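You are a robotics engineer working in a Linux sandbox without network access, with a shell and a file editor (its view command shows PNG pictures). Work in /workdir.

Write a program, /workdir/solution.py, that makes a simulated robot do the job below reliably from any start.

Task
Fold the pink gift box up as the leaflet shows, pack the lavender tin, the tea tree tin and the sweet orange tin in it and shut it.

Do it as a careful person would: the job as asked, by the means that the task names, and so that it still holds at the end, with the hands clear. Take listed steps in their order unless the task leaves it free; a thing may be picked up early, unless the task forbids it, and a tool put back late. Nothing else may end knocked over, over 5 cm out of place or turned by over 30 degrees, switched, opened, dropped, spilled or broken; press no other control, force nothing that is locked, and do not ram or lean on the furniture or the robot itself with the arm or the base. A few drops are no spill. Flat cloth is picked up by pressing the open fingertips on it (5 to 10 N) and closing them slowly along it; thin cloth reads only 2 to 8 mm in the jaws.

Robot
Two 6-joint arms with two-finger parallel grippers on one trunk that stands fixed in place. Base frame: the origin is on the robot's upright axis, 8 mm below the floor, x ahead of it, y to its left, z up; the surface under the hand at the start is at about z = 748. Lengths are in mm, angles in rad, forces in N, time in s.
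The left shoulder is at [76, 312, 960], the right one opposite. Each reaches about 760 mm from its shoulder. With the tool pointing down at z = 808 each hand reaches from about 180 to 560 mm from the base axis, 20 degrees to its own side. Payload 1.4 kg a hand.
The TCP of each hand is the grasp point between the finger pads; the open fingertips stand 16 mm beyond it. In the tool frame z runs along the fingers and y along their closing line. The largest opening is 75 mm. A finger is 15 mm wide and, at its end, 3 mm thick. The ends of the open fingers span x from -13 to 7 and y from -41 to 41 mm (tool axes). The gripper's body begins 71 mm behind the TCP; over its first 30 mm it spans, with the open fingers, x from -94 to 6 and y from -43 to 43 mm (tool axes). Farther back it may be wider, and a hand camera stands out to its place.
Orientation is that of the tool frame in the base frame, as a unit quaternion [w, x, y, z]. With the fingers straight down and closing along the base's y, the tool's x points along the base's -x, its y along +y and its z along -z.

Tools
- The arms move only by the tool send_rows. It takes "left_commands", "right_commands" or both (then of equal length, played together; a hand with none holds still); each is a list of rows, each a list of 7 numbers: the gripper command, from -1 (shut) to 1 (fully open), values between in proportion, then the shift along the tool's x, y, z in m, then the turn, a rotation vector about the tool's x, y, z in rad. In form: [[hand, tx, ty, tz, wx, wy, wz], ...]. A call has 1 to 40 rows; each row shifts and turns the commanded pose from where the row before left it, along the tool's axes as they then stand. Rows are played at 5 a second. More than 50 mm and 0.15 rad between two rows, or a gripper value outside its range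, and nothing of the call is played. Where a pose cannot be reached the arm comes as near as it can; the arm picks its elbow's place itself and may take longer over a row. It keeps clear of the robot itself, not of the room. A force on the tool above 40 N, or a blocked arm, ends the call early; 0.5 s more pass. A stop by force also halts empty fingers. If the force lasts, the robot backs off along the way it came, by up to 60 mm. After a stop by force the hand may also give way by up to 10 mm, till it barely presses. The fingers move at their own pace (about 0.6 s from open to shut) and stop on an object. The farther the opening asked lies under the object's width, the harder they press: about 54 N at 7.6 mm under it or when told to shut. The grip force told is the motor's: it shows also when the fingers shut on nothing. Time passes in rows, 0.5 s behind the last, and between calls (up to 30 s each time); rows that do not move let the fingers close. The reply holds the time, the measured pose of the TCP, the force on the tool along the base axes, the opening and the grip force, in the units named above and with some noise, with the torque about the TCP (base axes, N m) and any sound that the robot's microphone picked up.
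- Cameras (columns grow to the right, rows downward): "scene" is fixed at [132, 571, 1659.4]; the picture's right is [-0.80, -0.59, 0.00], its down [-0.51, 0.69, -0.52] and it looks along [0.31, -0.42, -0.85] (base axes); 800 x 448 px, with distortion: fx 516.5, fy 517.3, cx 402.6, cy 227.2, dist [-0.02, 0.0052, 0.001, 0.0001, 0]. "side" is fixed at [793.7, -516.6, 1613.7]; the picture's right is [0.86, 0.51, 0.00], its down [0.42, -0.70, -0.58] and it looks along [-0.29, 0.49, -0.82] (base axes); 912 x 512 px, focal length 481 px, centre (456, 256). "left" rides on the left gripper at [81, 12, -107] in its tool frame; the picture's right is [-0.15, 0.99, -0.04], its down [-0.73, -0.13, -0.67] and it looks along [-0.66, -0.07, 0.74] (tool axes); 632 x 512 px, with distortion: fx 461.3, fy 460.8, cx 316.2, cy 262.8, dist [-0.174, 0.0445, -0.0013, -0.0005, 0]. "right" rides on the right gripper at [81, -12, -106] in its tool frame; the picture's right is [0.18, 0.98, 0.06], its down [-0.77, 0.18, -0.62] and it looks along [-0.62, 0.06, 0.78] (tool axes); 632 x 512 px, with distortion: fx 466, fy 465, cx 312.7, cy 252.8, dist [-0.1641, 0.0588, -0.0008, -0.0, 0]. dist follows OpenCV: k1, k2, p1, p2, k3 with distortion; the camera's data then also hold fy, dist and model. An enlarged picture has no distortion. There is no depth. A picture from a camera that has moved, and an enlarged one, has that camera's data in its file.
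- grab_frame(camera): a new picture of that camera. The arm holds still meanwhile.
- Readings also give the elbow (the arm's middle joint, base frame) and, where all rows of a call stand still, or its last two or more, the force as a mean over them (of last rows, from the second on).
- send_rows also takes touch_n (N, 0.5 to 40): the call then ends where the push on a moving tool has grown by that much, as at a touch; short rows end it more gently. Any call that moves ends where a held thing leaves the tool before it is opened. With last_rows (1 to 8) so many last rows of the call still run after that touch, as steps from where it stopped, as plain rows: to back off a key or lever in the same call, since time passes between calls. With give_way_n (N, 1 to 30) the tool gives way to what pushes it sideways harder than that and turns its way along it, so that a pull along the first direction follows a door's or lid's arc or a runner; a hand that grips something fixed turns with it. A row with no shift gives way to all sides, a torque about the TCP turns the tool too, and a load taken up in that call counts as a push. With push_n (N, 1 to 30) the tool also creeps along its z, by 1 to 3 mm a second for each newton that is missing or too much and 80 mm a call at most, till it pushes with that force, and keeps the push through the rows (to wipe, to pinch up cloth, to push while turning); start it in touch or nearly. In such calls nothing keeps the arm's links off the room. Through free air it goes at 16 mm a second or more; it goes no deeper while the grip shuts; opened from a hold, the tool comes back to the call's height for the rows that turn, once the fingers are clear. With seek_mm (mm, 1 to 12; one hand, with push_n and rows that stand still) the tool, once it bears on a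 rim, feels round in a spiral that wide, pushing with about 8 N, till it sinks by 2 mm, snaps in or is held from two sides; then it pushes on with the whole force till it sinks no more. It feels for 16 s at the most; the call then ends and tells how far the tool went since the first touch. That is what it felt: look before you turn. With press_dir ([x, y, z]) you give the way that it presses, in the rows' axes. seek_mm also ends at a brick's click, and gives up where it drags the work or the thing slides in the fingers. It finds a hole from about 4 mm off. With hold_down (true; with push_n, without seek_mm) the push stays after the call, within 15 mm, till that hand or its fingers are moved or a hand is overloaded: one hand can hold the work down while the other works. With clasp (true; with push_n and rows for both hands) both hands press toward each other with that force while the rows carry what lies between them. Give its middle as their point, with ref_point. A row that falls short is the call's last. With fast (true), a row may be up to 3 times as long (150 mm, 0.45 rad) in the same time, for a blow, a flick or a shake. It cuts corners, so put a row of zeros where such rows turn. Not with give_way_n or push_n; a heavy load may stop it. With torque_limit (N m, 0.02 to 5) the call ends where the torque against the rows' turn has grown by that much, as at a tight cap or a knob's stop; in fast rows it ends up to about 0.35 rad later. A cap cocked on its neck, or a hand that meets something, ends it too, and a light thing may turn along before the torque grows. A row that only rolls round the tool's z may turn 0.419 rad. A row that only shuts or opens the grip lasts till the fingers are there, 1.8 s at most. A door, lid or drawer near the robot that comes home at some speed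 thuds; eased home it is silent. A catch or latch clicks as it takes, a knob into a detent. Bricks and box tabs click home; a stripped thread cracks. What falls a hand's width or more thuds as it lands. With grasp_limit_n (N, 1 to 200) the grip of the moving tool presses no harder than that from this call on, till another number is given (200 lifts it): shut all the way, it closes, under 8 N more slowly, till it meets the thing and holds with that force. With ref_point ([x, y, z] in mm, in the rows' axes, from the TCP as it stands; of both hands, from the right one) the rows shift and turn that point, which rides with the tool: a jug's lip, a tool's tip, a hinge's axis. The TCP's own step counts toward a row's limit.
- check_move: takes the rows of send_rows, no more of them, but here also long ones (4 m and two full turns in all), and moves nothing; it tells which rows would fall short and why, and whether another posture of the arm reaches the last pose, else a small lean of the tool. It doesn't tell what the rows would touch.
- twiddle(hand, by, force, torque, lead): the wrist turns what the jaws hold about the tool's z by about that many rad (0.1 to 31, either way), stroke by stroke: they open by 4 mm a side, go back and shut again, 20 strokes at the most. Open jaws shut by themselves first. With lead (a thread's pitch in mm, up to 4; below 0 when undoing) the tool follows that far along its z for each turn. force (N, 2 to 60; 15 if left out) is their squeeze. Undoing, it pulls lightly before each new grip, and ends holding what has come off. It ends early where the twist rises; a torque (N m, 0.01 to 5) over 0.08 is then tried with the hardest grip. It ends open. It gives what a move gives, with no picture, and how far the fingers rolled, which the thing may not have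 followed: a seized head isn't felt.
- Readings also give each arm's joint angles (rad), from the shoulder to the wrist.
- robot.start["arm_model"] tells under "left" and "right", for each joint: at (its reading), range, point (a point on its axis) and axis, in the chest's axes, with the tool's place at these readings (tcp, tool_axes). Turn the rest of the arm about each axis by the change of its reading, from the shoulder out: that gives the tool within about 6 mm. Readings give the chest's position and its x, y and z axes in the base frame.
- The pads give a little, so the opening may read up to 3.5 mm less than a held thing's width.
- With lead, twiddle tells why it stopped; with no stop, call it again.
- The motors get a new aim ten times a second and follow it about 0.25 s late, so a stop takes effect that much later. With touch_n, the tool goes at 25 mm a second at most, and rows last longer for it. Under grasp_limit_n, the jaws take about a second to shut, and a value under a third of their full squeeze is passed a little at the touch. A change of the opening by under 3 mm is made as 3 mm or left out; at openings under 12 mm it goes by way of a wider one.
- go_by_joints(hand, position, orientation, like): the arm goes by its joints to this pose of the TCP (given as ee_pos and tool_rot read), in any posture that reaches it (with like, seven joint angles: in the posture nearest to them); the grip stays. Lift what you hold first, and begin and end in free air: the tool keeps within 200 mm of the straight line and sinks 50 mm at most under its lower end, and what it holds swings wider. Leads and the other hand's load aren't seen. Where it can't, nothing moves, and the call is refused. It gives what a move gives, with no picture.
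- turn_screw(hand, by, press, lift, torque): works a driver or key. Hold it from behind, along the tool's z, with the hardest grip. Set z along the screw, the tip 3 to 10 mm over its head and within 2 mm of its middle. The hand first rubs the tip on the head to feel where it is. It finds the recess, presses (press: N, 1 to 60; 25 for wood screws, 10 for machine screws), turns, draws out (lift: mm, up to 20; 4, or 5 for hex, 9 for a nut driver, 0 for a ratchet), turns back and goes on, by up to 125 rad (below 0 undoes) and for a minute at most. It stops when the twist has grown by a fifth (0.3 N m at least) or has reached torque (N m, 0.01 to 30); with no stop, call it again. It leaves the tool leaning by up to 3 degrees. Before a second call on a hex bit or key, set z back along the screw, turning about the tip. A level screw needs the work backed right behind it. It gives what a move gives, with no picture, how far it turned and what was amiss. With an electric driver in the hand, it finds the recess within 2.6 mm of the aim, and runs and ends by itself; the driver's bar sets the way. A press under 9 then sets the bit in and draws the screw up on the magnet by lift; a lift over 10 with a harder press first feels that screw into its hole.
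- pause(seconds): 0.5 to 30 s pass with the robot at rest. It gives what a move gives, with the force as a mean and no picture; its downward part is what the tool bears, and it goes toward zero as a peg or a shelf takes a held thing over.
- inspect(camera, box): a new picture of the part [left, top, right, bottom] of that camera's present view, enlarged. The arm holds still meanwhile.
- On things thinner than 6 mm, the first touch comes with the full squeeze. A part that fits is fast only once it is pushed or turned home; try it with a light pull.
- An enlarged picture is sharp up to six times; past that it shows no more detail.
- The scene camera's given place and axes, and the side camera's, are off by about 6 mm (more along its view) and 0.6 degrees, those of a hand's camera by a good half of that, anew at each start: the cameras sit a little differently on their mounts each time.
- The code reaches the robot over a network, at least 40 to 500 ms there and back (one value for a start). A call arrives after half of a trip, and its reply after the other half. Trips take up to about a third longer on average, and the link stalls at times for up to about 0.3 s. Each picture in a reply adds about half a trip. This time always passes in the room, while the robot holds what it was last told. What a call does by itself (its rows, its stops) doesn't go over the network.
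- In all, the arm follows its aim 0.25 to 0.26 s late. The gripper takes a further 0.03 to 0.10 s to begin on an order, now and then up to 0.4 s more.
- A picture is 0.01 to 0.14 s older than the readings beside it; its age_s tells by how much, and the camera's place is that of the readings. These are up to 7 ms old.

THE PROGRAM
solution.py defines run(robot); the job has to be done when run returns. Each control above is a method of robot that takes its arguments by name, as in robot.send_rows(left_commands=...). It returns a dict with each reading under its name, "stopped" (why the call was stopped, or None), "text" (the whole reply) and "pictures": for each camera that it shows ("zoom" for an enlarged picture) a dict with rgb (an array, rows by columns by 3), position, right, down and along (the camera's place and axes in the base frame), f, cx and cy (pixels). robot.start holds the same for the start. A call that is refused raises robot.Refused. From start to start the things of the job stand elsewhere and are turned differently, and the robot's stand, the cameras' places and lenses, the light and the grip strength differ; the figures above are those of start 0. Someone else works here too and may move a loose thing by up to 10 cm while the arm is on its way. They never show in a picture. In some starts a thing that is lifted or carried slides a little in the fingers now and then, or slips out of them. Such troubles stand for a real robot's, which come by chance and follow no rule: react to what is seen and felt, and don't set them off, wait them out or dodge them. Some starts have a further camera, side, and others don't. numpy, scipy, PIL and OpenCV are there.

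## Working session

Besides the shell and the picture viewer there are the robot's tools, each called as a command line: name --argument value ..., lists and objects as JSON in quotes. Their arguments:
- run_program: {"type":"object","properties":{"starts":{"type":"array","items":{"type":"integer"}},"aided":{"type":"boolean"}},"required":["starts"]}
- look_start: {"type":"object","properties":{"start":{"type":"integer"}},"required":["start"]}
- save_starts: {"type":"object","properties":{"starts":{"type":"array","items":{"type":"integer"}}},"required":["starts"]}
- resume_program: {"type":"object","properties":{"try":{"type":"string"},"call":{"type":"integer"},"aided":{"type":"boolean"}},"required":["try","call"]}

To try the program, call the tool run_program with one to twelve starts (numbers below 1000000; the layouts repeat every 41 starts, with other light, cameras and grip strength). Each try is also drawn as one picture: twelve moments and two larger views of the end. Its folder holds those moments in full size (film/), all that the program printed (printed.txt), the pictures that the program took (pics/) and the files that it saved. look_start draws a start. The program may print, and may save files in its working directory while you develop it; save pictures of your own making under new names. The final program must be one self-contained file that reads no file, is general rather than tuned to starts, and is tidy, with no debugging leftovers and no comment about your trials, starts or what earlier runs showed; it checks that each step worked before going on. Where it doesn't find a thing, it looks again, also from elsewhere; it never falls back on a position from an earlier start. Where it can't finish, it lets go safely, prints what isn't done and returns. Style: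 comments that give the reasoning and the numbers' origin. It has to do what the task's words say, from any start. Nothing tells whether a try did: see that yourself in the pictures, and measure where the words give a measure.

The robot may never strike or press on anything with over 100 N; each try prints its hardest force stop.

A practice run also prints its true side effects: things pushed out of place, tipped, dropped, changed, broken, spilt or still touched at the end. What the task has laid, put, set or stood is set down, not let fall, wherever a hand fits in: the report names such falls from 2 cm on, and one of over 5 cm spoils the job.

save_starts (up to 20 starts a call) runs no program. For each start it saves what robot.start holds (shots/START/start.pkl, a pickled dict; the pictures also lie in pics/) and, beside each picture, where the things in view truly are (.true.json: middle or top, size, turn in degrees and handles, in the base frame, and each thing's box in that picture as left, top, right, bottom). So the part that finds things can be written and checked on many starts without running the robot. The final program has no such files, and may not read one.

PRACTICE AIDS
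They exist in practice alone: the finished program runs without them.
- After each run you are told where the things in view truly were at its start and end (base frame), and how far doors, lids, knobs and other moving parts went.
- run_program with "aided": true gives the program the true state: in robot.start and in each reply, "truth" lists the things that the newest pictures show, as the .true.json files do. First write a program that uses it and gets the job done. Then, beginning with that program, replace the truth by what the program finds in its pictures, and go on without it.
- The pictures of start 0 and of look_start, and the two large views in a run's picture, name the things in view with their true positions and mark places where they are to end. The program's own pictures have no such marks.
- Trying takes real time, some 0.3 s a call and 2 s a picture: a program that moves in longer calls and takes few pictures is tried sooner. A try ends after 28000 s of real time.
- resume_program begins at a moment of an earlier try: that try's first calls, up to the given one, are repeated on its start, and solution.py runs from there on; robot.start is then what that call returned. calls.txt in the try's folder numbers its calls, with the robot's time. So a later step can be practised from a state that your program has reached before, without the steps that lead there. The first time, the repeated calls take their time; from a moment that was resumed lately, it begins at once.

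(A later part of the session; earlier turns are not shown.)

```bash
cd /workdir && cat src/65_push.py src/70_front.py
```

```text
# ---------------------------------------------------------------------------
# Folds that take both hands: one holds the box down, the other pushes
# ---------------------------------------------------------------------------

HOLD = 20.0             # N


class Way:
    """A hand's path: fingertips, tool axes and forces, with a price for what speaks against it."""

    def __init__(self, arm, poses, forces, price=0.0, opening=0.0):
        self.arm, self.price, self.opening = arm, price, opening
        self.tips, self.axes = map(np.array, zip(*poses))
        self.forces = np.broadcast_to(forces, self.tips.shape)

    def __getitem__(self, part):
        return Way(self.arm, zip(self.tips[part], self.axes[part]), self.forces[part], self.price,
                   self.opening[part] if np.ndim(self.opening) else self.opening)

    def __add__(self, rest):
        return Way(self.arm, zip(np.r_[self.tips, rest.tips], np.r_[self.axes, rest.axes]),
                   np.r_[self.forces, rest.forces], self.price, self.opening)

    def room(self):
        return leeway(self.arm, self.tips, self.axes, self.forces, np.max(self.opening))


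def plan_pair(rig, ways, spots, prices, card, duties=((0 * Z, -HOLD * Z),)):
    """Choose one of the ways and a hold for the other hand: score, the way's number, spot, axes."""
    rooms = [way.room() for way in ways]
    scores = np.array([worth(room.min()) - way.price for way, (room, _) in zip(ways, rooms)])
    best = -np.inf, None, None, None
    for arm in {way.arm for way in ways}:
        places = rig.belief.on_panel("floor", spots)
        across = 0.03 * places[:, 1] * np.sign(arm.chain.base[1])       # arms had better not cross
        holds = Holds(rig.other(arm), places, prices + across - across.min(), card, duties)
        for number in [n for n in np.argsort(-scores) if ways[n].arm is arm][:10]:
            way, centres = ways[number], rooms[number][1]
            if scores[number] + worth(np.inf) < best[0]:
                break
            ends = np.c_[way.tips[[0, -1], :2], [rig.belief.table() + HOVER] * 2]
            score, spot, axes = holds.best(np.r_[centres[np.linspace(0, len(centres) - 1, 6).astype(int)],
                                                 leeway(arm, ends, way.axes[[0, -1]])[1]])
            if scores[number] + score > best[0]:
                best = scores[number] + score, number, spots[spot], axes
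    return best[0] - 12, *best[1:]      # so that it compares with one hand's score


def shove(rig, arm, goals, forces, grips=None, counter=0.5, **options):
    """Move a pushing hand, while the holding one counters that share of its level force."""
    holder = rig.other(arm)
    forces = np.broadcast_to(forces, (len(goals), 3))
    back = holder.force * Z - forces * [counter, counter, 0]
    rig.play({arm: arm.steps(goals, forces, grips), holder: holder.steps([holder.goal] * len(goals), back)},
             **options)


def follow(rig, way, **options):
    shove(rig, way.arm, way.arm.joints(way.tips, way.axes)[0], way.forces,
          way.opening if np.ndim(way.opening) else None, **options)


def ear_way(belief, name, arm, roll, pitch, angles):
    """The way of a hand that pinches an ear from above and turns it about its crease.

    The folded side is softer than the ear's fresh crease, so a mere push would only tip it.
    It is held a little outward, which lifts the ear's lower edge clear of the floor.
    """
    panel, side = PANELS[name], PANELS[PANELS[name].parent]
    spot = side.pivot + 31 * side.outward + panel.pivot + 46 * panel.outward
    axes = about(2, pitch) @ frame(-side.outward, roll * panel.outward)
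    poses = [belief.panel_pose(name, {panel.parent: rad(87), name: angle}) for angle in angles]
    return Way(arm, [(R @ spot + t, R @ axes) for R, t in poses], np.zeros(3), 10 * abs(pitch))


def fold_ear(rig, name):
    belief = rig.belief
    now = belief.angles()[name]
    angles = np.linspace(now, rad(158), 19)
    choices, ways = [], []

    def jaws(angle):
        """Wide jaws catch the ear although the hand starts up to 25 degrees ahead of it."""
        return 32 + 80 * (angle - now)

    for choice in itertools.product(rig.arms.values(), (1, -1), rad([-24, -12, 0, 12, 24])):
        way = ear_way(belief, name, *choice, angles)
        free, wide = (leeway(way.arm, way.tips, way.axes, opening=opening)[0] > 5 for opening in (0, jaws(angles)))
        first = np.argmax(free & wide)
        last = first + np.argmin(np.r_[free[first:], False]) - 1
        if wide[first] and angles[first] < now + rad(25) and last > first + 4:
            choices.append((*choice, angles[first:last + 1]))
            ways.append(ear_way(belief, name, *choices[-1]))
            ways[-1].price += np.interp(angles[-1] - angles[last], [0, 0.3, 3], [0, 12, 24]) + 10 * (angles[first] - now)
    card = np.concatenate([belief.card()] + [belief.card([name], {name: angle}) for angle in angles[::6]])
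    spots = grid((-70, -35, 0, 35, 70), (-145, -85, 0, 85, 150))
    score, number, spot, axes = plan_pair(rig, ways, spots, 0.02 * np.abs(spots[:, 0]), card)
    yield score
    arm, roll, pitch, angles = choices[number]
    park(rig, arm)
    hold(rig, rig.other(arm), spot, axes, 12)
    come_over(rig, arm, ways[number].tips[0], ways[number].axes[0], jaws(angles[0]))
    glance(rig, arm)
    back = np.linspace(angles[-1], max(sprung(angles[-1]), angles[0]), 7)
    way = ear_way(belief, name, arm, roll, pitch, np.r_[angles, [angles[-1]] * 12, back])
    sink(rig, arm, way.tips[0], way.axes[0])
    belief.doubt([name], 30)
    belief.doubt([PANELS[name].parent], 3)
    shut(rig, arm, 15)
    follow(rig, way)
    rig.move(arm, [arm.goal], None, 22.0)
    belief.expect(name, back[-1], 35)
    park(rig, arm)
    let_go(rig, rig.other(arm))


def roll_way(arm, along, roll, pitch):
    """The way of a hand that pushes the front up, over the ears and down inside."""
    hand, angles = Straddle(arm, "front", along, roll, pitch), arm.belief.angles()
    wall, top, inner = TOP_Y - WALL_Y, INNER_Y - TOP_Y, Straddle(arm, "inner", along, roll).depth
    front, strip, bend = (angles[name] for name in carried("front"))
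    lean, upright, jaws, steps = rad(-27), rad(89), 21.0, []

    def add(place, lean, opening, push):
        """The inner finger's tip is at the place."""
        steps.append((hand.pose(place, lean, opening / 2), hand.force(-push.real, -push.imag), opening))

    def under(edge):
        """Where the fingertip is when the edge lies on the finger's back."""
        reach = min(15, edge.imag - 4)
        return edge + (3.1 + 0.175 * reach - 1j * reach) * np.exp(1j * lean)

    def on_inner(lever, *folds):
        """A place on the inner wall's outer face, that far from its crease."""
        return np.exp(1j * np.cumsum(folds)) @ [wall, top, lever - 1j * SKIN]

    def comb(heights, force):
        """The jaws go down over the wall, one finger on either side."""
        for height in heights:
            back = lean * np.interp(height, [24, 44], [0, 1])
            down = force * np.interp(height, [20, 30, 42, 50, 56], [0.3, 0.85, 1, 0.85, 0.23])
            add(SKIN - jaws * np.cos(back) + 1j * height, back, jaws, 0.25 * down - 3.3 - 1j * down)

    if front < rad(35):
        # The lowest crease has the longest lever, so the whole front rises until it meets the sides.
        edge = on_inner(inner + 1j * SKIN, front, strip, bend)
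        for aside, force in ((10, 0), (3, 0), (0, -3), (0, -6)):
            add(under(edge) + aside, lean, 0, force + 0j)
        for angle in np.r_[np.linspace(np.angle(edge), rad(100), 17)[1:], [rad(100)] * 5]:
            out = np.exp(1j * angle)
            add(under(np.interp(angle, [min(np.angle(edge), 0.9), 1], [abs(edge), min(abs(edge), inner + 49)]) * out),
                lean, 0, (2.5j - np.clip(3 / np.tan(angle + 0.2), 1, 6)) * out)
        front = sprung(upright)
        for angle in np.linspace(upright - 0.2, front - 0.25, 6):
            add(on_inner(32, angle, strip, bend) + 3, lean, 0, 0j)
    if strip + bend < rad(55):
        # A fresh crease is stiffer than a folded one, so the top strip's gives only to a hard push close by.
        # Friction would keep the fingertip from sliding there: it is set on anew.
        for angle in np.r_[[front - 0.25] * 3, np.linspace(front - 0.15, upright, 11)]:
            load = np.interp(angle, [front, upright], [0, 1])
            folds = angle, strip + rad(3) * load, bend + rad(5) * load
            add(on_inner(14, *folds) + 3 * np.exp(1j * lean), lean, jaws, 4j * load * np.exp(1j * (sum(folds) - 0.1)))
        for down in np.r_[3.5:18:1.5, [18] * 5, 14, 9]:
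            load = min(down / 14, 1)
            add(on_inner(14, upright, strip + rad(15) * load, bend + rad(23) * load) + 3 * np.exp(1j * lean),
                lean, jaws, -3 - 0.3 * down - 1j * down)
        comb(np.r_[[56] * 5, 54:20:-2.5], 13)       # eased at first, the wall lets the ears swing back
    elif not front_stands(arm.belief):
        # It has been rolled over before and sprung back: the outer finger brings the wall upright.
        for aside, angle in [(10 + 6j, front)] + [(0, a) for a in np.linspace(front, upright, 10)]:
            add((wall - 7 - 1j * SKIN) * np.exp(1j * angle) - 40 * np.exp(1j * lean) + aside, lean, 40,
                0j if aside else -4 + 0j)
        comb(np.r_[50:20:-2.5], np.interp(strip + bend, rad([60, 110]), [13, 5]))
    # The tabs now stand on the floor, and only a pinch close to them can slide them over it.
    for height, opening in zip([20, 16, 12] + [9] * 10, [26] + [29] * 5 + [24, 19, 14] + [0] * 4):
        add(SKIN - (opening + max(opening, 9)) / 2 + 1j * height + 8 * (not steps), 0, opening, -2 - 2j * (opening > 24))
    poses, forces, openings = zip(*steps)
    return Way(arm, poses, forces, 15 * abs(pitch) + 0.03 * abs(along), np.array(openings))


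def caught(top):
    """With the tabs in their slots, the front and all that it holds can stand in one way only."""
    return {name: ({"top": top, "inner": 180 - top}.get(name, 90), int(name == "front"))
            for name in carried("front") + ["front ear+", "front ear-", "side+", "side-"]}


SPRUNG = {"front": (52, 6), "top": (50, 0), "inner": (52, 18)}
RAISED = {"front": (40, 15), "inner": (28, 10)}


def roll_front(rig):
    belief = rig.belief
    choices = list(itertools.product(rig.arms.values(), (-55, -20, 20, 55), (1, -1), rad([-30, -15, 0, 15, 30])))
    ways = [roll_way(*choice) for choice in choices]
    card = np.r_[belief.card(), belief.card(["inner"], dict(front=np.pi / 2, top=np.pi / 2, inner=0))]
    spots = grid((-55, -28, 0, 28, 55), (8, 22))
    score, number, spot, axes = plan_pair(rig, ways, spots, 0.02 * np.abs(spots[:, 0]), card)
    yield score
    arm = ways[number].arm
    park(rig, arm)
    hold(rig, rig.other(arm), spot, axes, HOLD)
    come_over(rig, arm, ways[number].tips[0], ways[number].axes[0], ways[number].opening[0])
    glance(rig, arm)
    way = roll_way(*choices[number])
    sink(rig, arm, way.tips[0], way.axes[0])
    belief.doubt(["front ear+", "front ear-", "side+", "side-"], 3)
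    belief.outcomes = [caught(77), SPRUNG, RAISED, {"inner": (30, 15)}]
    rig.clicked &= front_stands(belief)
    follow(rig, way, grasp_limit_n=200)
    # Pinched flat, the wall has its tabs over their slots, and the inner pad's friction drags them in.
    # A pull outward gives that pad the greater share.
    rig.move(arm, [arm.goal] * 2, None, 6.9)      # eases the squeeze to about 19 N, which lets the pads slide
    (tip, axes), outward = arm.pose(), -belief.box_pose()[1] @ Y
    for force, depth in ((12, 0), (18, 0), (22, 1), (25, 2), (27, 3), (29, 4)):
        if not rig.clicked:
            shove(rig, arm, arm.line([(tip - depth * Z, axes)] * 2), force * (0.2 * outward - Z))
    arm.goal = arm.q + arm.slack()
    shove(rig, arm, [arm.goal] * 3, np.outer([0.6, 0.25, 0], arm.force))
    # Should the tabs not have caught, the front needs the whole opening to spring out in.
    (tip, axes), openings = arm.pose(arm.goal), np.linspace(15, FULL_OPENING, 6)
    rig.move(arm, arm.joints(tip + np.outer(openings / 5, outward), axes)[0], None, openings)
    park(rig, arm)
    let_go(rig, rig.other(arm))


def press_front(rig):
    """Push the tabs deeper with the shut fingers, set across the wall's top so that they cannot slip off."""
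    belief = rig.belief
    spots = grid((-50, -25, 0, 25, 50), [5.5 - WALL_Y]) + (TOP_Y - WALL_Y + 1.5) * Z
    turns = [belief.box_pose()[1] @ about(1, lean) @ frame(-Z, about(2, twist) @ Y)
             for lean in rad([-15, 0, 15]) for twist in rad([-25, 0, 25, 155, 180, 205])]
    choices = list(itertools.product(rig.arms.values(), spots, turns))
    scores = [worth(leeway(arm, belief.on_panel("floor", spot), axes, -PRESS * Z)[0]) - 60 * (1 + axes[2, 2])
              for arm, spot, axes in choices]
    yield max(scores)
    arm, spot, axes = choices[np.argmax(scores)]
    park(rig, rig.other(arm))
    hold(rig, arm, spot, axes, 14)
    rig.move(arm, [arm.goal] * 12, np.outer(np.r_[17:PRESS:3, [PRESS] * 9], -Z))
    belief.outcomes = [caught(90), SPRUNG]
    let_go(rig, arm)


def front_stands(belief):
    """Unless the tabs hold it, the front wall springs back to about 50 degrees."""
    return belief.angles()["front"] > rad(80)


def inner_height(belief):
    return belief.on_panel("inner", -163 * Y)[2] - belief.table()
```

```bash
cd /workdir && cat src/30_world.py && sed -n 95,230p src/35_edges.py
```

```text
# ---------------------------------------------------------------------------
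# What is believed about the world: one Kalman filter over the arms' and cameras' errors,
# the box's place and its creases.
# ---------------------------------------------------------------------------

HANDS = ("left", "right")
TABLE_HEIGHT = 745.0    # a first guess only: the robot stands up to 1 cm higher or lower


class Belief:
    def __init__(self, start):
        self.at, mean, spread = {}, [], []

        def add(key, sigma, value=0.0):
            self.at[key] = np.arange(len(mean), len(mean) + len(sigma))
            mean.extend(np.broadcast_to(value, len(sigma)))
            spread.extend(sigma)

        # The spreads follow the robot's data sheet: the hand is off by 2 to 6 degrees, which
        # the small wrist motors account for, and cameras by 6 mm and 0.6 degrees or half of it.
        for hand in HANDS:
            add((hand, "joints"), rad([0.5, 0.4, 0.4, 2.8, 1.4, 2.5]))
            add((hand, "sag"), [0.004, 0.004], [0.007, 0.004])
            add((hand, "stand"), [11, 3, 2.5, 0.006, 0.007, 0.004], [0, 0, 0, 0, -0.008, 0])
            add((hand, "camera"), [3.5, 3.5, 4.5, 0.006, 0.006, 0.006])
        for camera in ("scene", "side"):
            add((camera, "camera"), [8, 8, 8, 0.011, 0.011, 0.011])
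        add("shake", [0.0] * 6)             # what the model leaves open in one picture
        add("box", [0, 0, 12, 0], [400, 0, TABLE_HEIGHT, 0])    # x, y, z, yaw
        add("creases", [0.0] * len(CREASES))
        self.x = np.array(mean, float)
        self.P = np.diag(np.square(spread))
        self.chains = {hand: Chain(start, hand) for hand in HANDS}
        self.clutter, self.tins = None, {}
        # Ways that the last step may have ended, the likeliest first: {crease: (degrees, give or take)}.
        self.outcomes = []

    def reset(self, index, value, sigma):
        self.x[index] = value
        self.P[index, :] = self.P[:, index] = 0
        self.P[index, index] = np.square(sigma)

    def snapshot(self):
        return self.x.copy(), self.P.copy(), self.tins.copy()

    def restore(self, snapshot):
        self.x, self.P, self.tins = (part.copy() for part in snapshot)

    def loosen(self, index, sigma):
        self.P[index, index] += np.square(sigma)

    def crease(self, name):
        return self.at["creases"][CREASES.index(name)]

    def angles(self, x=None):
        return dict(zip(CREASES, (self.x if x is None else x)[self.at["creases"]]))

    def spreads(self):
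        return dict(zip(CREASES, np.sqrt(np.diag(self.P)[self.at["creases"]])))

    def expect(self, name, angle, degrees):
        """A crease should now stand at this angle, give or take so many degrees."""
        self.reset(self.crease(name), angle, rad(degrees))

    def doubt(self, names, degrees):
        self.loosen([self.crease(name) for name in names], rad(degrees))

    def folded(self):
        """The creases that are no longer flat."""
        return [name for name, angle in self.angles().items() if abs(angle) > rad(6)]

    def place(self):
        """The box's x, y and yaw."""
        return self.x[self.at["box"][[0, 1, 3]]]

    def put(self, place):
        """Take the box, with the tins that are in it, to be at this x, y and yaw."""
        spots = {name: self.in_box(top) for name, top in self.tins.items()}
        self.x[self.at["box"][[0, 1, 3]]] = place
        self.tins.update({name: self.on_panel("floor", spot) for name, spot in spots.items()
                          if abs(spot[0]) < SIDE_X and abs(spot[1]) < WALL_Y})

    def box_pose(self, x=None):
        box = (self.x if x is None else x)[self.at["box"]]
        return box[:3], about(2, box[3])

    def in_box(self, points):
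        origin, turn = self.box_pose()
        return (points - origin) @ turn

    def table(self):
        return self.x[self.at["box"][2]] - SKIN

    def panel_pose(self, name, angles=None):
        """From the flat blank to the base frame, with some creases at other angles if given."""
        origin, turn = self.box_pose()
        R, t = panel_poses({**self.angles(), **(angles or {})})[name]
        return turn @ R, turn @ t + origin

    def on_panel(self, name, points, angles=None):
        R, t = self.panel_pose(name, angles)
        return np.asarray(points, float) @ R.T + t

    def card(self, names=NAMES, angles=None):
        poses, (origin, turn) = panel_poses({**self.angles(), **(angles or {})}), self.box_pose()
        return origin + np.concatenate([PANELS[name].points @ poses[name][0].T + poses[name][1]
                                        for name in names]) @ turn.T

    def joint_error(self, hand, q, x):
        """True less read joint angles: fixed offsets, and the wrist's sag under the hand."""
        pitch = q[..., 1:4].sum(-1)
        error = np.zeros_like(q) + x[self.at[hand, "joints"]]
        error[..., 3:5] += x[self.at[hand, "sag"]] * np.stack(
            [np.sin(pitch) * np.cos(q[..., 4]), np.cos(pitch) * np.sin(q[..., 4])], axis=-1)
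        return error

    def stand(self, hand, x):
        """Rotation and shift of the whole arm, turning about the middle of the work area."""
        stand, middle = x[self.at[hand, "stand"]], np.array([400.0, -100.0, 850.0])
        turn = rot(stand[3:])
        return turn, stand[:3] + middle - turn @ middle

    def tool_pose(self, hand, q, x=None):
        """Where the TCP truly is at these joint readings."""
        x = self.x if x is None else x
        p, R = self.chains[hand].forward(q + self.joint_error(hand, q, x))
        turn, shift = self.stand(hand, x)
        return p @ turn.T + shift, turn @ R

    def joints_for(self, hand, tip, R):
        """Joint readings that truly put the fingertip there, and their room to the limits."""
        turn, shift = self.stand(hand, self.x)
        chain = self.chains[hand]
        q, _ = chain.inverse((tip - R @ TIP - shift) @ turn, turn.T @ R)
        q = q - self.joint_error(hand, q, self.x)
        return q, np.minimum(q - chain.low, chain.high - q).min(-1)

    def jacobian(self, function, x, index):
        base = function(x)
        columns = []
        for i in index:
            moved = x.copy()
            moved[i] += 1e-5
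            columns.append((function(moved) - base) / 1e-5)
        return np.array(columns).T

    def update(self, index, J, residual, sigma):
        """Kalman update with measurements J @ (change of x[index]) = residual."""
        weighted = J / np.square(np.broadcast_to(sigma, len(J)))[:, None]
        information = J.T @ weighted
        gain = self.P[:, index] @ np.linalg.inv(
            np.eye(len(index)) + information @ self.P[np.ix_(index, index)])
        self.x = self.x + gain @ (weighted.T @ residual)
        self.P = self.P - gain @ information @ self.P[index, :]
        self.P = (self.P + self.P.T) / 2

    def nudged(self, distance):
        """The box may have been shifted by about this much, and turned to match."""
        self.loosen(self.at["box"], [distance, distance, 0, distance / 130])

    def touched(self, hand, q, height):
        """At these joint readings the fingertip was felt to be that high over the table."""
        def above(x):
            p, R = self.tool_pose(hand, q, x)
            return (p + R @ TIP)[2:] - x[self.at["box"][2]] + SKIN

        index = np.r_[self.arm_index(hand), self.at["box"]]
        self.update(index, self.jacobian(above, self.x, index), height - above(self.x), 1.2)

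    def arm_index(self, hand):
        return np.concatenate([self.at[hand, part] for part in ("joints", "sag", "stand")])


# One finger's outline as its camera sees it (tool frame, y from the pad outward).
FINGER_OUTLINE = np.array([[7, 23.9, -50], [7, 7.9, -11.5], [7, 3.15, 16], [7, 0.4, 16],
                           [-6.8, 0.4, 16], [-39, 0.4, -31]])


class View:
    """A picture with its camera, placed by the belief rather than by the readings."""

    def __init__(self, belief, camera, picture, arm=None):
        self.belief, self.camera, self.rgb = belief, camera, picture["rgb"]
        self.smooth = cv2.GaussianBlur(self.rgb.astype(np.float32), (0, 0), 0.8)
        self.pink = pinkness(self.smooth)
        black = np.uint8((self.smooth.max(2) < 70) & (np.ptp(self.smooth, axis=2) < 20))    # the grippers
        self.focal = np.array([picture["f"], picture.get("fy", picture["f"])])
        self.centre = np.array([picture["cx"], picture["cy"]]) - 0.5    # as array indices
        self.dist = np.array(picture.get("dist", [0] * 5), float)
        self.position = np.array(picture["position"], float)
        self.axes = np.array([picture[key] for key in ("right", "down", "along")], float).T
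        self.index = np.r_[belief.at[camera, "camera"], belief.at["shake"]]
        self.q = None
        if arm is not None:                 # a hand camera is kept in the tool's frame
            self.q = arm.q + arm.slack()
            self.position, self.axes = arm.mount
            self.index = np.r_[self.index, belief.arm_index(camera)]
            for side in (1, -1):
                outline = np.r_[FINGER_OUTLINE + arm.opening / 2 * Y, [[7, 0, -60], [7, 0, -110], [7, 65, -110]]]
                cv2.fillPoly(black, [np.int32(self.pixels(outline * [1, side, 1], self.mount(belief.x)))], 1)
        self.hidden = cv2.dilate(cv2.erode(black, np.ones((9, 9))), np.ones((19, 19)))

    def mount(self, x):
        error = x[self.belief.at[self.camera, "camera"]]
        return self.position + error[:3], rot(error[3:]) @ self.axes

    def pose(self, x=None):
        x = self.belief.x if x is None else x
        position, axes = self.mount(x)
        if self.q is not None:
            p, R = self.belief.tool_pose(self.camera, self.q, x)
            position, axes = p + R @ position, R @ axes
        shake = x[self.belief.at["shake"]]
        return position + shake[:3], rot(shake[3:]) @ axes

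    def pixels(self, points, pose=None):
        """Pixels of points; those behind or far beside the lens get absurd ones."""
        position, axes = pose or self.pose()
        local = (points - position) @ axes
        u, v = np.moveaxis(np.clip(local[..., :2] / np.maximum(local[..., 2:], 1), -9, 9), -1, 0)
        k1, k2, p1, p2, k3 = self.dist
        r2 = np.minimum(u * u + v * v, 1.8)
        gain = 1 + r2 * (k1 + r2 * (k2 + r2 * k3))
        return self.centre + self.focal * np.stack(
            [u * gain + 2 * p1 * u * v + p2 * (r2 + 2 * u * u),
             v * gain + p1 * (r2 + 2 * v * v) + 2 * p2 * u * v], axis=-1)

    def inside(self, pixels, border=3):
        size = np.array(self.rgb.shape[1::-1])
        return ((pixels > border) & (pixels < size - 1 - border)).all(-1)

    def shows(self, pixels, border=3):
        """Whether these pixels show the room, and not the robot itself."""
        column, row = np.moveaxis(np.clip(pixels, 0, np.array(self.rgb.shape[1::-1]) - 1).astype(int), -1, 0)
        return self.inside(pixels, border) & (self.hidden[row, column] == 0)

    def hide(self, centres, radii):
        position, axes = self.pose()
        for pixel, radius, depth in zip(self.pixels(centres), radii, (centres - position) @ axes[:, 2]):
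            if depth > 100:
                cv2.circle(self.hidden, tuple(map(int, pixel)), int(self.focal[0] * radius / depth), 1, -1)

    def from_above(self, image, cell, height=0.0):
        """An image of this view laid onto a level plane over the table, and where it is valid."""
        places = table_grid(cell, self.belief.table() + height)
        pixels, position = self.pixels(places), self.pose()[0]
        steep = unit(position - places)[..., 2] > 0.45
        return sample(image, pixels), self.shows(pixels) & steep


CORNER, EXTENT = np.array([100, -800]), np.array([800, 1450])      # the part of the room in reach


def table_grid(cell, z):
    x, y = np.meshgrid(*[np.arange(low, low + size, cell) for low, size in zip(CORNER, EXTENT)], indexing="ij")
    return np.stack([x, y, np.full(x.shape, z)], axis=-1)


def sample(image, pixels):
    pixels = pixels.astype(np.float32)
    return cv2.remap(image, pixels[..., 0], pixels[..., 1], cv2.INTER_LINEAR,
                     borderMode=cv2.BORDER_REPLICATE)


def pinkness(rgb):
    """Blue and red against green, for the light there is: about 0.3 more on the card than on wood or grey."""
    return rgb @ np.float32([0.6, -1.6, 1]) / (0.7 * cv2.blur(rgb.max(2), (41, 41)) + 12)
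        steps = np.arange(-reach - 4, reach + 4.1, 0.5)
        grid = pixels[seen, None] + across[seen, None] * steps[:, None]
        score = contrast(grid) * view.inside(grid)
        left, middle, right = score[:, :-2], score[:, 1:-1], score[:, 2:]
        peak = (middle > left) & (middle >= right) & (middle > 1)
        place = steps[1:-1] + 0.25 * (right - left) / np.maximum(2 * middle - left - right, 1e-6)
        strongest = np.argsort(-middle * peak, axis=1)[:, :4]
        offsets = np.take_along_axis(np.where(peak, place, 1e3), strongest, 1)
        belief.x, belief.P = before
        chosen, agreement[seen] = best_match(J @ root, offsets + (J @ (x - belief.x)[index])[:, None],
                                             0.4 + 0.3 * noise, 12 if stage == 0 else 1, rng)
        belief.update(index, J, chosen, noise / np.sqrt(agreement[seen] + 1e-12))
        x = belief.x
    view.matched = pixels[seen], agreement[seen]  # DEV
    if agreement.sum() < least:
        belief.x, belief.P = before
        agreement[:] = 0
    return agreement


def fall(image, grid):
    """How much the image drops from inside to outside at each place of the grid's rows."""
    profile = cv2.GaussianBlur(sample(image, grid), (13, 1), 2.2)
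    drop = np.zeros_like(profile)
    drop[:, 3:-3] = profile[:, :-6] - profile[:, 6:]
    return drop


def fit_fingers(view, opening):
    """Correct a hand camera's place by where the black fingers show in its picture."""
    points, along = [], []
    for a, b, count in zip(FINGER_OUTLINE, FINGER_OUTLINE[1:], (6, 8, 3, 5, 8)):
        points += list(a + np.linspace(0, 1, count + 4)[2:-2, None] * (b - a))
        along += [unit(b - a)] * count
    points = np.array(points) + [0, opening / 2, 0]
    points, along = np.r_[points, points * [1, -1, 1]], np.r_[along, np.multiply(along, [-1, 1, -1])]

    def outline(x):
        pixels, ahead = view.pixels(np.array([points, points + along]), view.mount(x))
        return pixels, pixels + (ahead - pixels) @ [[0, 1], [-1, 0]], ahead, lambda: True

    dark = -view.smooth.max(2)
    return align(view, view.belief.at[view.camera, "camera"], outline,
                 lambda grid: fall(dark, grid) / 25, 1.2, 0.6 * len(points)).any()


def fit_box(view, names=NAMES):
    """Correct the belief by these panels' edges; returns how many edge points agree."""
    belief = view.belief

    def outline(x):
        sketch = Sketch(view, x)
        return *sketch.lines, lambda: sketch.seen(names) & view.shows(sketch.lines[0], -30)

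    noise = 1.0 if max(belief.angles().values()) < 0.1 else 3.0    # px; folded edges are less true
    belief.reset(belief.at["shake"], 0, [0.4] * 3 + [0.0012] * 3)
    agreement = align(view, np.r_[view.index, belief.at["box"], belief.at["creases"]], outline,
                      lambda grid: fall(view.pink, grid) / 0.06 * view.shows(grid), noise, 25)
    belief.reset(belief.at["shake"], 0, 0)
    return agreement.sum()


def edges_found(view, x, names=NAMES):
    """For each edge point that the view should show at the state x, whether it does: 0 to 1."""
    sketch = Sketch(view, x)
    lines = sketch.lines[:, sketch.seen(names) & view.shows(sketch.lines[0])]
    if not lines.size:
        return np.zeros(0)
    pink = sample(view.pink, lines[0, :, None] + normals_of(*lines)[:, None] * np.arange(-3, 4)[:, None])
    return np.clip((pink[:, :3] - pink[:, 4:]).max(1) / 0.08 - 0.5, 0, 1)


def evidence(views, x, names=NAMES):
    """Edges that show speak for the state x, and those that are missing against it."""
    return sum(np.sum(edges_found(view, x, names) - 0.35) for view in views)


LOOSE = rad(4.5)
FOUND = 0.6             # the box is where it is believed to be if this share of its edges shows


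def fit_folds(views):
    """Correct the belief where some creases are too uncertain for their edges to be simply matched.

    Those are searched one by one, from the floor outward. Returns the share of edges found.
    """
    belief = views[0].belief
    expected, spread = belief.angles(), belief.spreads()
    loose = [name for name in CREASES if spread[name] > LOOSE]

    def firm(skipped):
        return [name for name in NAMES if not any(name in carried(other) for other in skipped)]

    for view in views:
        fit_box(view, firm(loose))
    x, sure = belief.x.copy(), {}
    for turn, name in enumerate(loose * 2):
        angles = expected[name] + np.arange(-3 * spread[name], 3 * spread[name], rad(2))
        angles = angles[(angles < rad(172)) & (angles > rad(-80 if "ear" in name else -4))]
        scores = -((angles - expected[name]) / spread[name]) ** 2 / 2
        for number, x[belief.crease(name)] in enumerate(angles):
            scores[number] += evidence(views, x, firm(loose[turn + 1:]))
        best = x[belief.crease(name)] = angles[scores.argmax()]
        sure[name] = np.abs(angles[scores > scores.max() - 4] - best).max() < rad(12)
    for name in loose:
        belief.reset(belief.crease(name), x[belief.crease(name)], rad(4) if sure[name] else spread[name])
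    names = firm([name for name in loose if not sure[name]])
    for view in views if loose else ():
        fit_box(view, names)
    found = np.concatenate([edges_found(view, belief.x, names) for view in views])
    return found.sum() / (len(found) + 10)


def likeness(view):
    """How well the belief explains a view: nearly all its edges should show, and all its card be pink."""
    pixels = view.pixels(view.belief.card())
    pink = sample(cv2.dilate(view.pink, np.ones((5, 5))), pixels[None])[0, view.shows(pixels)]
    stray = np.sum(pink < np.median(pink) - 0.15) if len(pink) else 0
    return np.sum(edges_found(view, view.belief.x) - 0.75) - stray


def recognise(views):
    """Fit each outcome that the last step may have had and keep the best, if that shows well enough."""
    belief, fits = views[0].belief, []
    before = belief.snapshot()
    for number, outcome in enumerate(belief.outcomes or [{}]):
        for name, (angle, spread) in outcome.items():
            belief.expect(name, rad(angle), spread)
        if fit_folds(views) > FOUND:
            fits.append((sum(map(likeness, views)) + 10 * (number == 0), belief.snapshot()))
        belief.restore(before)
    if fits:
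        D("evidence", [round(fit[0]) for fit in fits])  # DEV
        belief.restore(max(fits, key=lambda fit: fit[0])[1])
        belief.outcomes = []
    return bool(fits)
```

```bash
cd /workdir && cat dev/det.sh dev/sum.sh; cat runs/095_start7/cps.txt | tail -12; dev/det.sh 095_start7 495 530 | cut -c1-260 | head -40; grep -n "shut(" src/*.py; grep -n "opening [<>]" src/*.py
```

```text
#!/bin/bash
# dev/det.sh RUNDIR from to [exclude-regex]
awk -v a=$2 -v b=$3 '$1+0>0{on=($1+0>=a && $1+0<=b)} on' /workdir/runs/$1/detail.txt | grep -Ev "${4:-CHECK}" | sed 's/F 0.0,0.0,0.0 //; s/F 0.0,0.0,/Fz /' | cut -c1-170
#!/bin/bash
# dev/sum.sh RUNDIR [from-call] [to-call]: compact log
awk -v a=${2:-0} -v b=${3:-99999} '/^[0-9]/{on=($1>=a && $1<=b)} on' /workdir/runs/$1/log.txt | grep -v "^##\|^END" | sed 's/ obs\[/[/; s/\] at /] /; s/ score / #/; s/ (the readings are.*//; s/; the commanded pose.*//; s/stopped in row/row/; s/.attempt., .perform., .perform., .spy.,//' | awk '/^[0-9]/{printf "\n%s", $0; next} {sub(/^ *[0-9]+ [0-9]+s/,""); sub(/ e\([^)]*\)/,""); gsub(/  +/," "); printf " %s", substr($0,1,150)}'; echo
236 236
279 279
345 345
390 390
433 433
464 464
536 536
589 589
663 663
714 714
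765 765
816 816
497 glance l 1.3,-0.8,0.1
499 sink l -14,-164,5.7 err -0.3,-0.1,-0.2 |1| 
505 follow l -12,-58,20 err 0.8,0.3,13 F 0.0,2.0,0.0 |4| open 8.7 13.9 box=[365, -179, 739],182,t0 front=90 top=61 inner=119 s+=88 s-=88 fe+=90 fe-=90
507 roll_front l -12,-58,20 err 0.8,0.3,13 F 0.0,2.0,0.0 |5| open 8.7 14.3 
509 roll_front l -15,-59,22 err -2.8,-1.1,2.3 F 0.0,-2.4,-12 |10| open 8.7 14.2 
511 roll_front l -16,-59,23 err -3.8,-0.8,3.1 F 0.0,-3.6,-18 |15| open 8.7 14.3 
513 roll_front l -15,-60,18 err -2.9,-1.4,-1.2 F 0.0,-4.4,-22 |20| open 9.1 15.9 
515 roll_front l -14,-60,7.9 err -2.1,-1.3,-10 F -0.0,-5.0,-25 |21| open 9.2 16.9 inner=118
517 roll_front l -14,-60,5.8 err -2.0,-1.3,-11 F 0.0,-5.4,-27 |24| open 8.9 15.4 
519 roll_front l -13,-61,0.8 err -0.4,-2.8,-15 F 0.0,-5.8,-29 |25| open 8.9 15.8 
521 roll_front l -14,-60,2.2 err -1.0,0.7,1.4 |9| open 8.8 14.4 
523 roll_front l -13,-67,3.6 err -0.4,9.3,2.8 |6| front=52 top=34 inner=70 fe+=87 fe-=86
525 rise l -10,-76,108 err 2.5,-0.3,-6.0 |3| box=[365, -178, 739],182,t0
529 let_go r 3.4,18,5.9 err 1.7,-0.9,0.0 |3| 
evidence [37, 51, -140, -289]
src/50_plan.py:161:def shut(rig, arm, force):
src/65_push.py:111:    shut(rig, arm, 15)
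src/75_carry.py:42:    shut(rig, arm, 18)
src/78_tins.py:108:    shut(rig, arm, 30)
src/80_lid.py:38:    shut(rig, arm, 20)
src/50_plan.py:165:        if arm.squeeze > 0.4 * force or arm.opening < 1:
src/70_front.py:62:        add(SKIN - (opening + max(opening, 9)) / 2 + 1j * height + 8 * (not steps), 0, opening, -2 - 2j * (opening > 24))
src/78_tins.py:109:    if not 44 < arm.opening < 54:
src/78_tins.py:120:    if arm.opening > 44 and arm.pose()[0][2] < end[2] + 8:
src/90_main.py:15:    if arm.opening > 1:
src/90_main.py:25:    down = sorted(rig.arms.values(), key=lambda arm: arm.opening < 1)
```

```bash
cd /workdir && for r in 7 46 59 8 10 11 15 16; do echo "== $r"; grep -E "follow . .*F [-0-9.]+,[-0-9.]+,-?0.0 .*open [7-9]|follow . .*open 1[0-2]\." runs/095_start$r/detail.txt | sed 's/box=[^ ]* [^ ]* [^ ]* //; s/ F [^ ]* / /' | cut -c1-130; done; sed -n 1,75p src/20_box.py | grep -v "^$" | cut -c1-150
```

```text
== 7
505 follow l -12,-58,20 err 0.8,0.3,13 |4| open 8.7 13.9 front=90 top=61 inner=119 s+=88 s-=88 fe+=90 fe-=90
556 follow l -11,-57,9.8 err 2.1,1.0,2.6 |3| open 8.4 34.0 front=91 top=58 inner=121 fe+=90 fe-=90
630 follow l 56,-59,12 err 0.9,-1.0,3.1 |3| open 8.5 28.3 front=91 top=58 inner=121 s+=89 s-=89 fe+=90 fe-=90
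683 follow l 54,-59,10 err -1.0,-0.3,0.9 |2| open 8.2 51.1 front=91 top=57 inner=122 s-=88 fe+=90 fe-=90
734 follow l 54,-60,11 err -1.0,-1.3,1.6 |3| open 8.5 30.1 front=91 top=58 inner=121 s-=88 fe+=90 fe-=90
785 follow l 55,-59,11 err -0.3,-0.8,2.3 |4| open 8.2 50.3 front=91 top=57 inner=122 fe+=90 fe-=90
836 follow l 55,-60,12 err -0.5,-1.1,2.6 |2| open 8.5 28.5 front=91 top=58 inner=121 fe+=90 fe-=90
== 46
533 follow l 27,-59,6.3 err 0.2,-0.1,-0.9 |4| open 8.6 25.7 front=90 top=68 inner=112 fe+=90 fe-=90
606 follow l 29,-57,3.8 err 1.8,1.6,-3.4 |5| open 8.6 55.4 front=90 inner=89
== 59
725 follow l 21,-57,12 err 1.0,1.4,2.9 |4| open 8.4 56.3 front=90 top=69 inner=111 s-=88 fe+=90 fe-=90
== 8
604 follow l 56,-56,15 err 0.7,2.4,6.1 |1| open 8.4 57.4 front=90 top=70 inner=110 s+=90 s-=90 fe+=90 fe-=90
== 10
539 follow l -11,-58,12 err 2.7,0.8,4.6 |1| open 8.7 35.9 front=90 top=70 inner=111 s+=90 s-=90 fe+=90 fe-=90
== 11
672 follow l 21,-57,13 err 0.5,1.1,3.8 |4| open 8.3 53.1 front=90 top=70 inner=110 fe+=90 fe-=90
== 15
498 follow l -11,-57,13 err 2.8,1.5,7.8 |4| open 8.4 53.1 front=90 top=70 inner=110 s+=90 s-=90 fe+=90 fe-=90
== 16
550 follow l 32,-58,15 err 5.5,0.6,8.1 |2| open 8.5 55.9 front=90 top=70 inner=110 s+=90 s-=90 fe+=90 fe-=90
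# ---------------------------------------------------------------------------
# The box. Its frame lies in the middle of the floor panel, half way through the card:
# x along the long side, y towards the lid, z up. Sizes are measured from enlarged pictures
# of the flat blank. Panels that come in pairs end in "+" or "-", the sign of their x.
# ---------------------------------------------------------------------------
SKIN = 1.4              # half the card's thickness
CREASE_MOMENT = 1.5     # N mm that each mm of a crease resists with, from pushing on the card
SIDE_X, WALL_Y, EAR_Y = 96.5, 61.6, 58.2
TOP_Y, INNER_Y, LID_Y, FLAP_Y, WING_X = 109.6, 116.4, 109.5, 222.2, 92.2
def mirrored(half):
    return half + [(-x, y) for x, y in half[::-1]]
class Panel:
    """A flat piece of the blank that turns about a crease in its parent."""
    def __init__(self, parent, crease, outward, outline):
        self.parent = parent
        self.outward = np.r_[outward, 0.0]              # from the crease to the free edge
        self.pivot = self.outward * crease
        self.axis = np.cross(self.outward, Z)           # a positive angle folds it up
        outline = np.array(outline, float)
        if cv2.contourArea(outline.astype(np.float32), True) < 0:
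            outline = outline[::-1]
        self.outline = outline                          # counter-clockwise
        rim = [a + share * (b - a) for a, b in zip(outline, np.roll(outline, -1, axis=0))
               for share in np.arange(0, 1, 7 / np.linalg.norm(b - a))]
        low, high = outline.min(0), outline.max(0)
        face = [(x, y) for x in np.arange(low[0], high[0], 16) for y in np.arange(low[1], high[1], 16)
                if cv2.pointPolygonTest(outline.astype(np.float32), (x, y), True) > 5]
        self.points = np.c_[rim + face, np.zeros(len(rim + face))]      # for keeping hands clear
        self.moment = CREASE_MOMENT * np.ptp(outline @ self.axis[:2])
def blank_panels():
    panels = {
        "floor": Panel(None, 0, (1, 0), mirrored([(SIDE_X, -WALL_Y), (SIDE_X, WALL_Y)])),
        "front": Panel("floor", WALL_Y, (0, -1), mirrored([(98, -WALL_Y), (98, -TOP_Y)])),
        "top": Panel("front", TOP_Y, (0, -1), mirrored([(94, -TOP_Y), (94, -INNER_Y)])),
        "inner": Panel("top", INNER_Y, (0, -1), mirrored(
            [(93.7, -INNER_Y), (91.2, -163), (72, -163), (69, -166), (39, -166), (36, -163)])),
        "back": Panel("floor", WALL_Y, (0, 1), mirrored([(96.9, WALL_Y), (96.9, LID_Y)])),
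        "lid": Panel("back", LID_Y, (0, 1), mirrored([(WING_X, LID_Y), (WING_X, FLAP_Y)])),
        "flap": Panel("lid", FLAP_Y, (0, 1), mirrored([(87.6, FLAP_Y), (76, 262.7)])),
    }
    pairs = {
        "side": ("floor", SIDE_X, (1, 0),
                 [(SIDE_X, -EAR_Y), (145, -EAR_Y), (145, EAR_Y), (SIDE_X, EAR_Y)]),
        "front ear": ("side", EAR_Y, (0, -1), [(100.2, -EAR_Y), (143.2, -EAR_Y), (143.2, -98.3),
                                               (133.2, -118.6), (100.2, -118.6)]),
        "back ear": ("side", EAR_Y, (0, 1), [(100.2, EAR_Y), (143.2, EAR_Y), (143.2, 93.4),
                                             (132.5, 114), (100.2, 114)]),
        "wing": ("lid", WING_X, (1, 0), [(WING_X, 216.8), (132.4, 201), (132.4, 160), (125.1, 145),
                                         (117.4, 132.7), (109.1, 123), (99.1, 117), (WING_X, 116)]),
    }
    for name, (parent, crease, outward, outline) in pairs.items():
        for mark, sign in (("+", 1), ("-", -1)):
            panels[name + mark] = Panel(parent + mark if parent in pairs else parent, crease,
                                        np.multiply(outward, (sign, 1)),
                                        np.multiply(outline, (sign, 1)))
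    return panels
PANELS = blank_panels()
NAMES = list(PANELS)
CREASES = NAMES[1:]
def panel_poses(angles):
    """Rotation and shift that take each panel from the flat blank to the folded box."""
```

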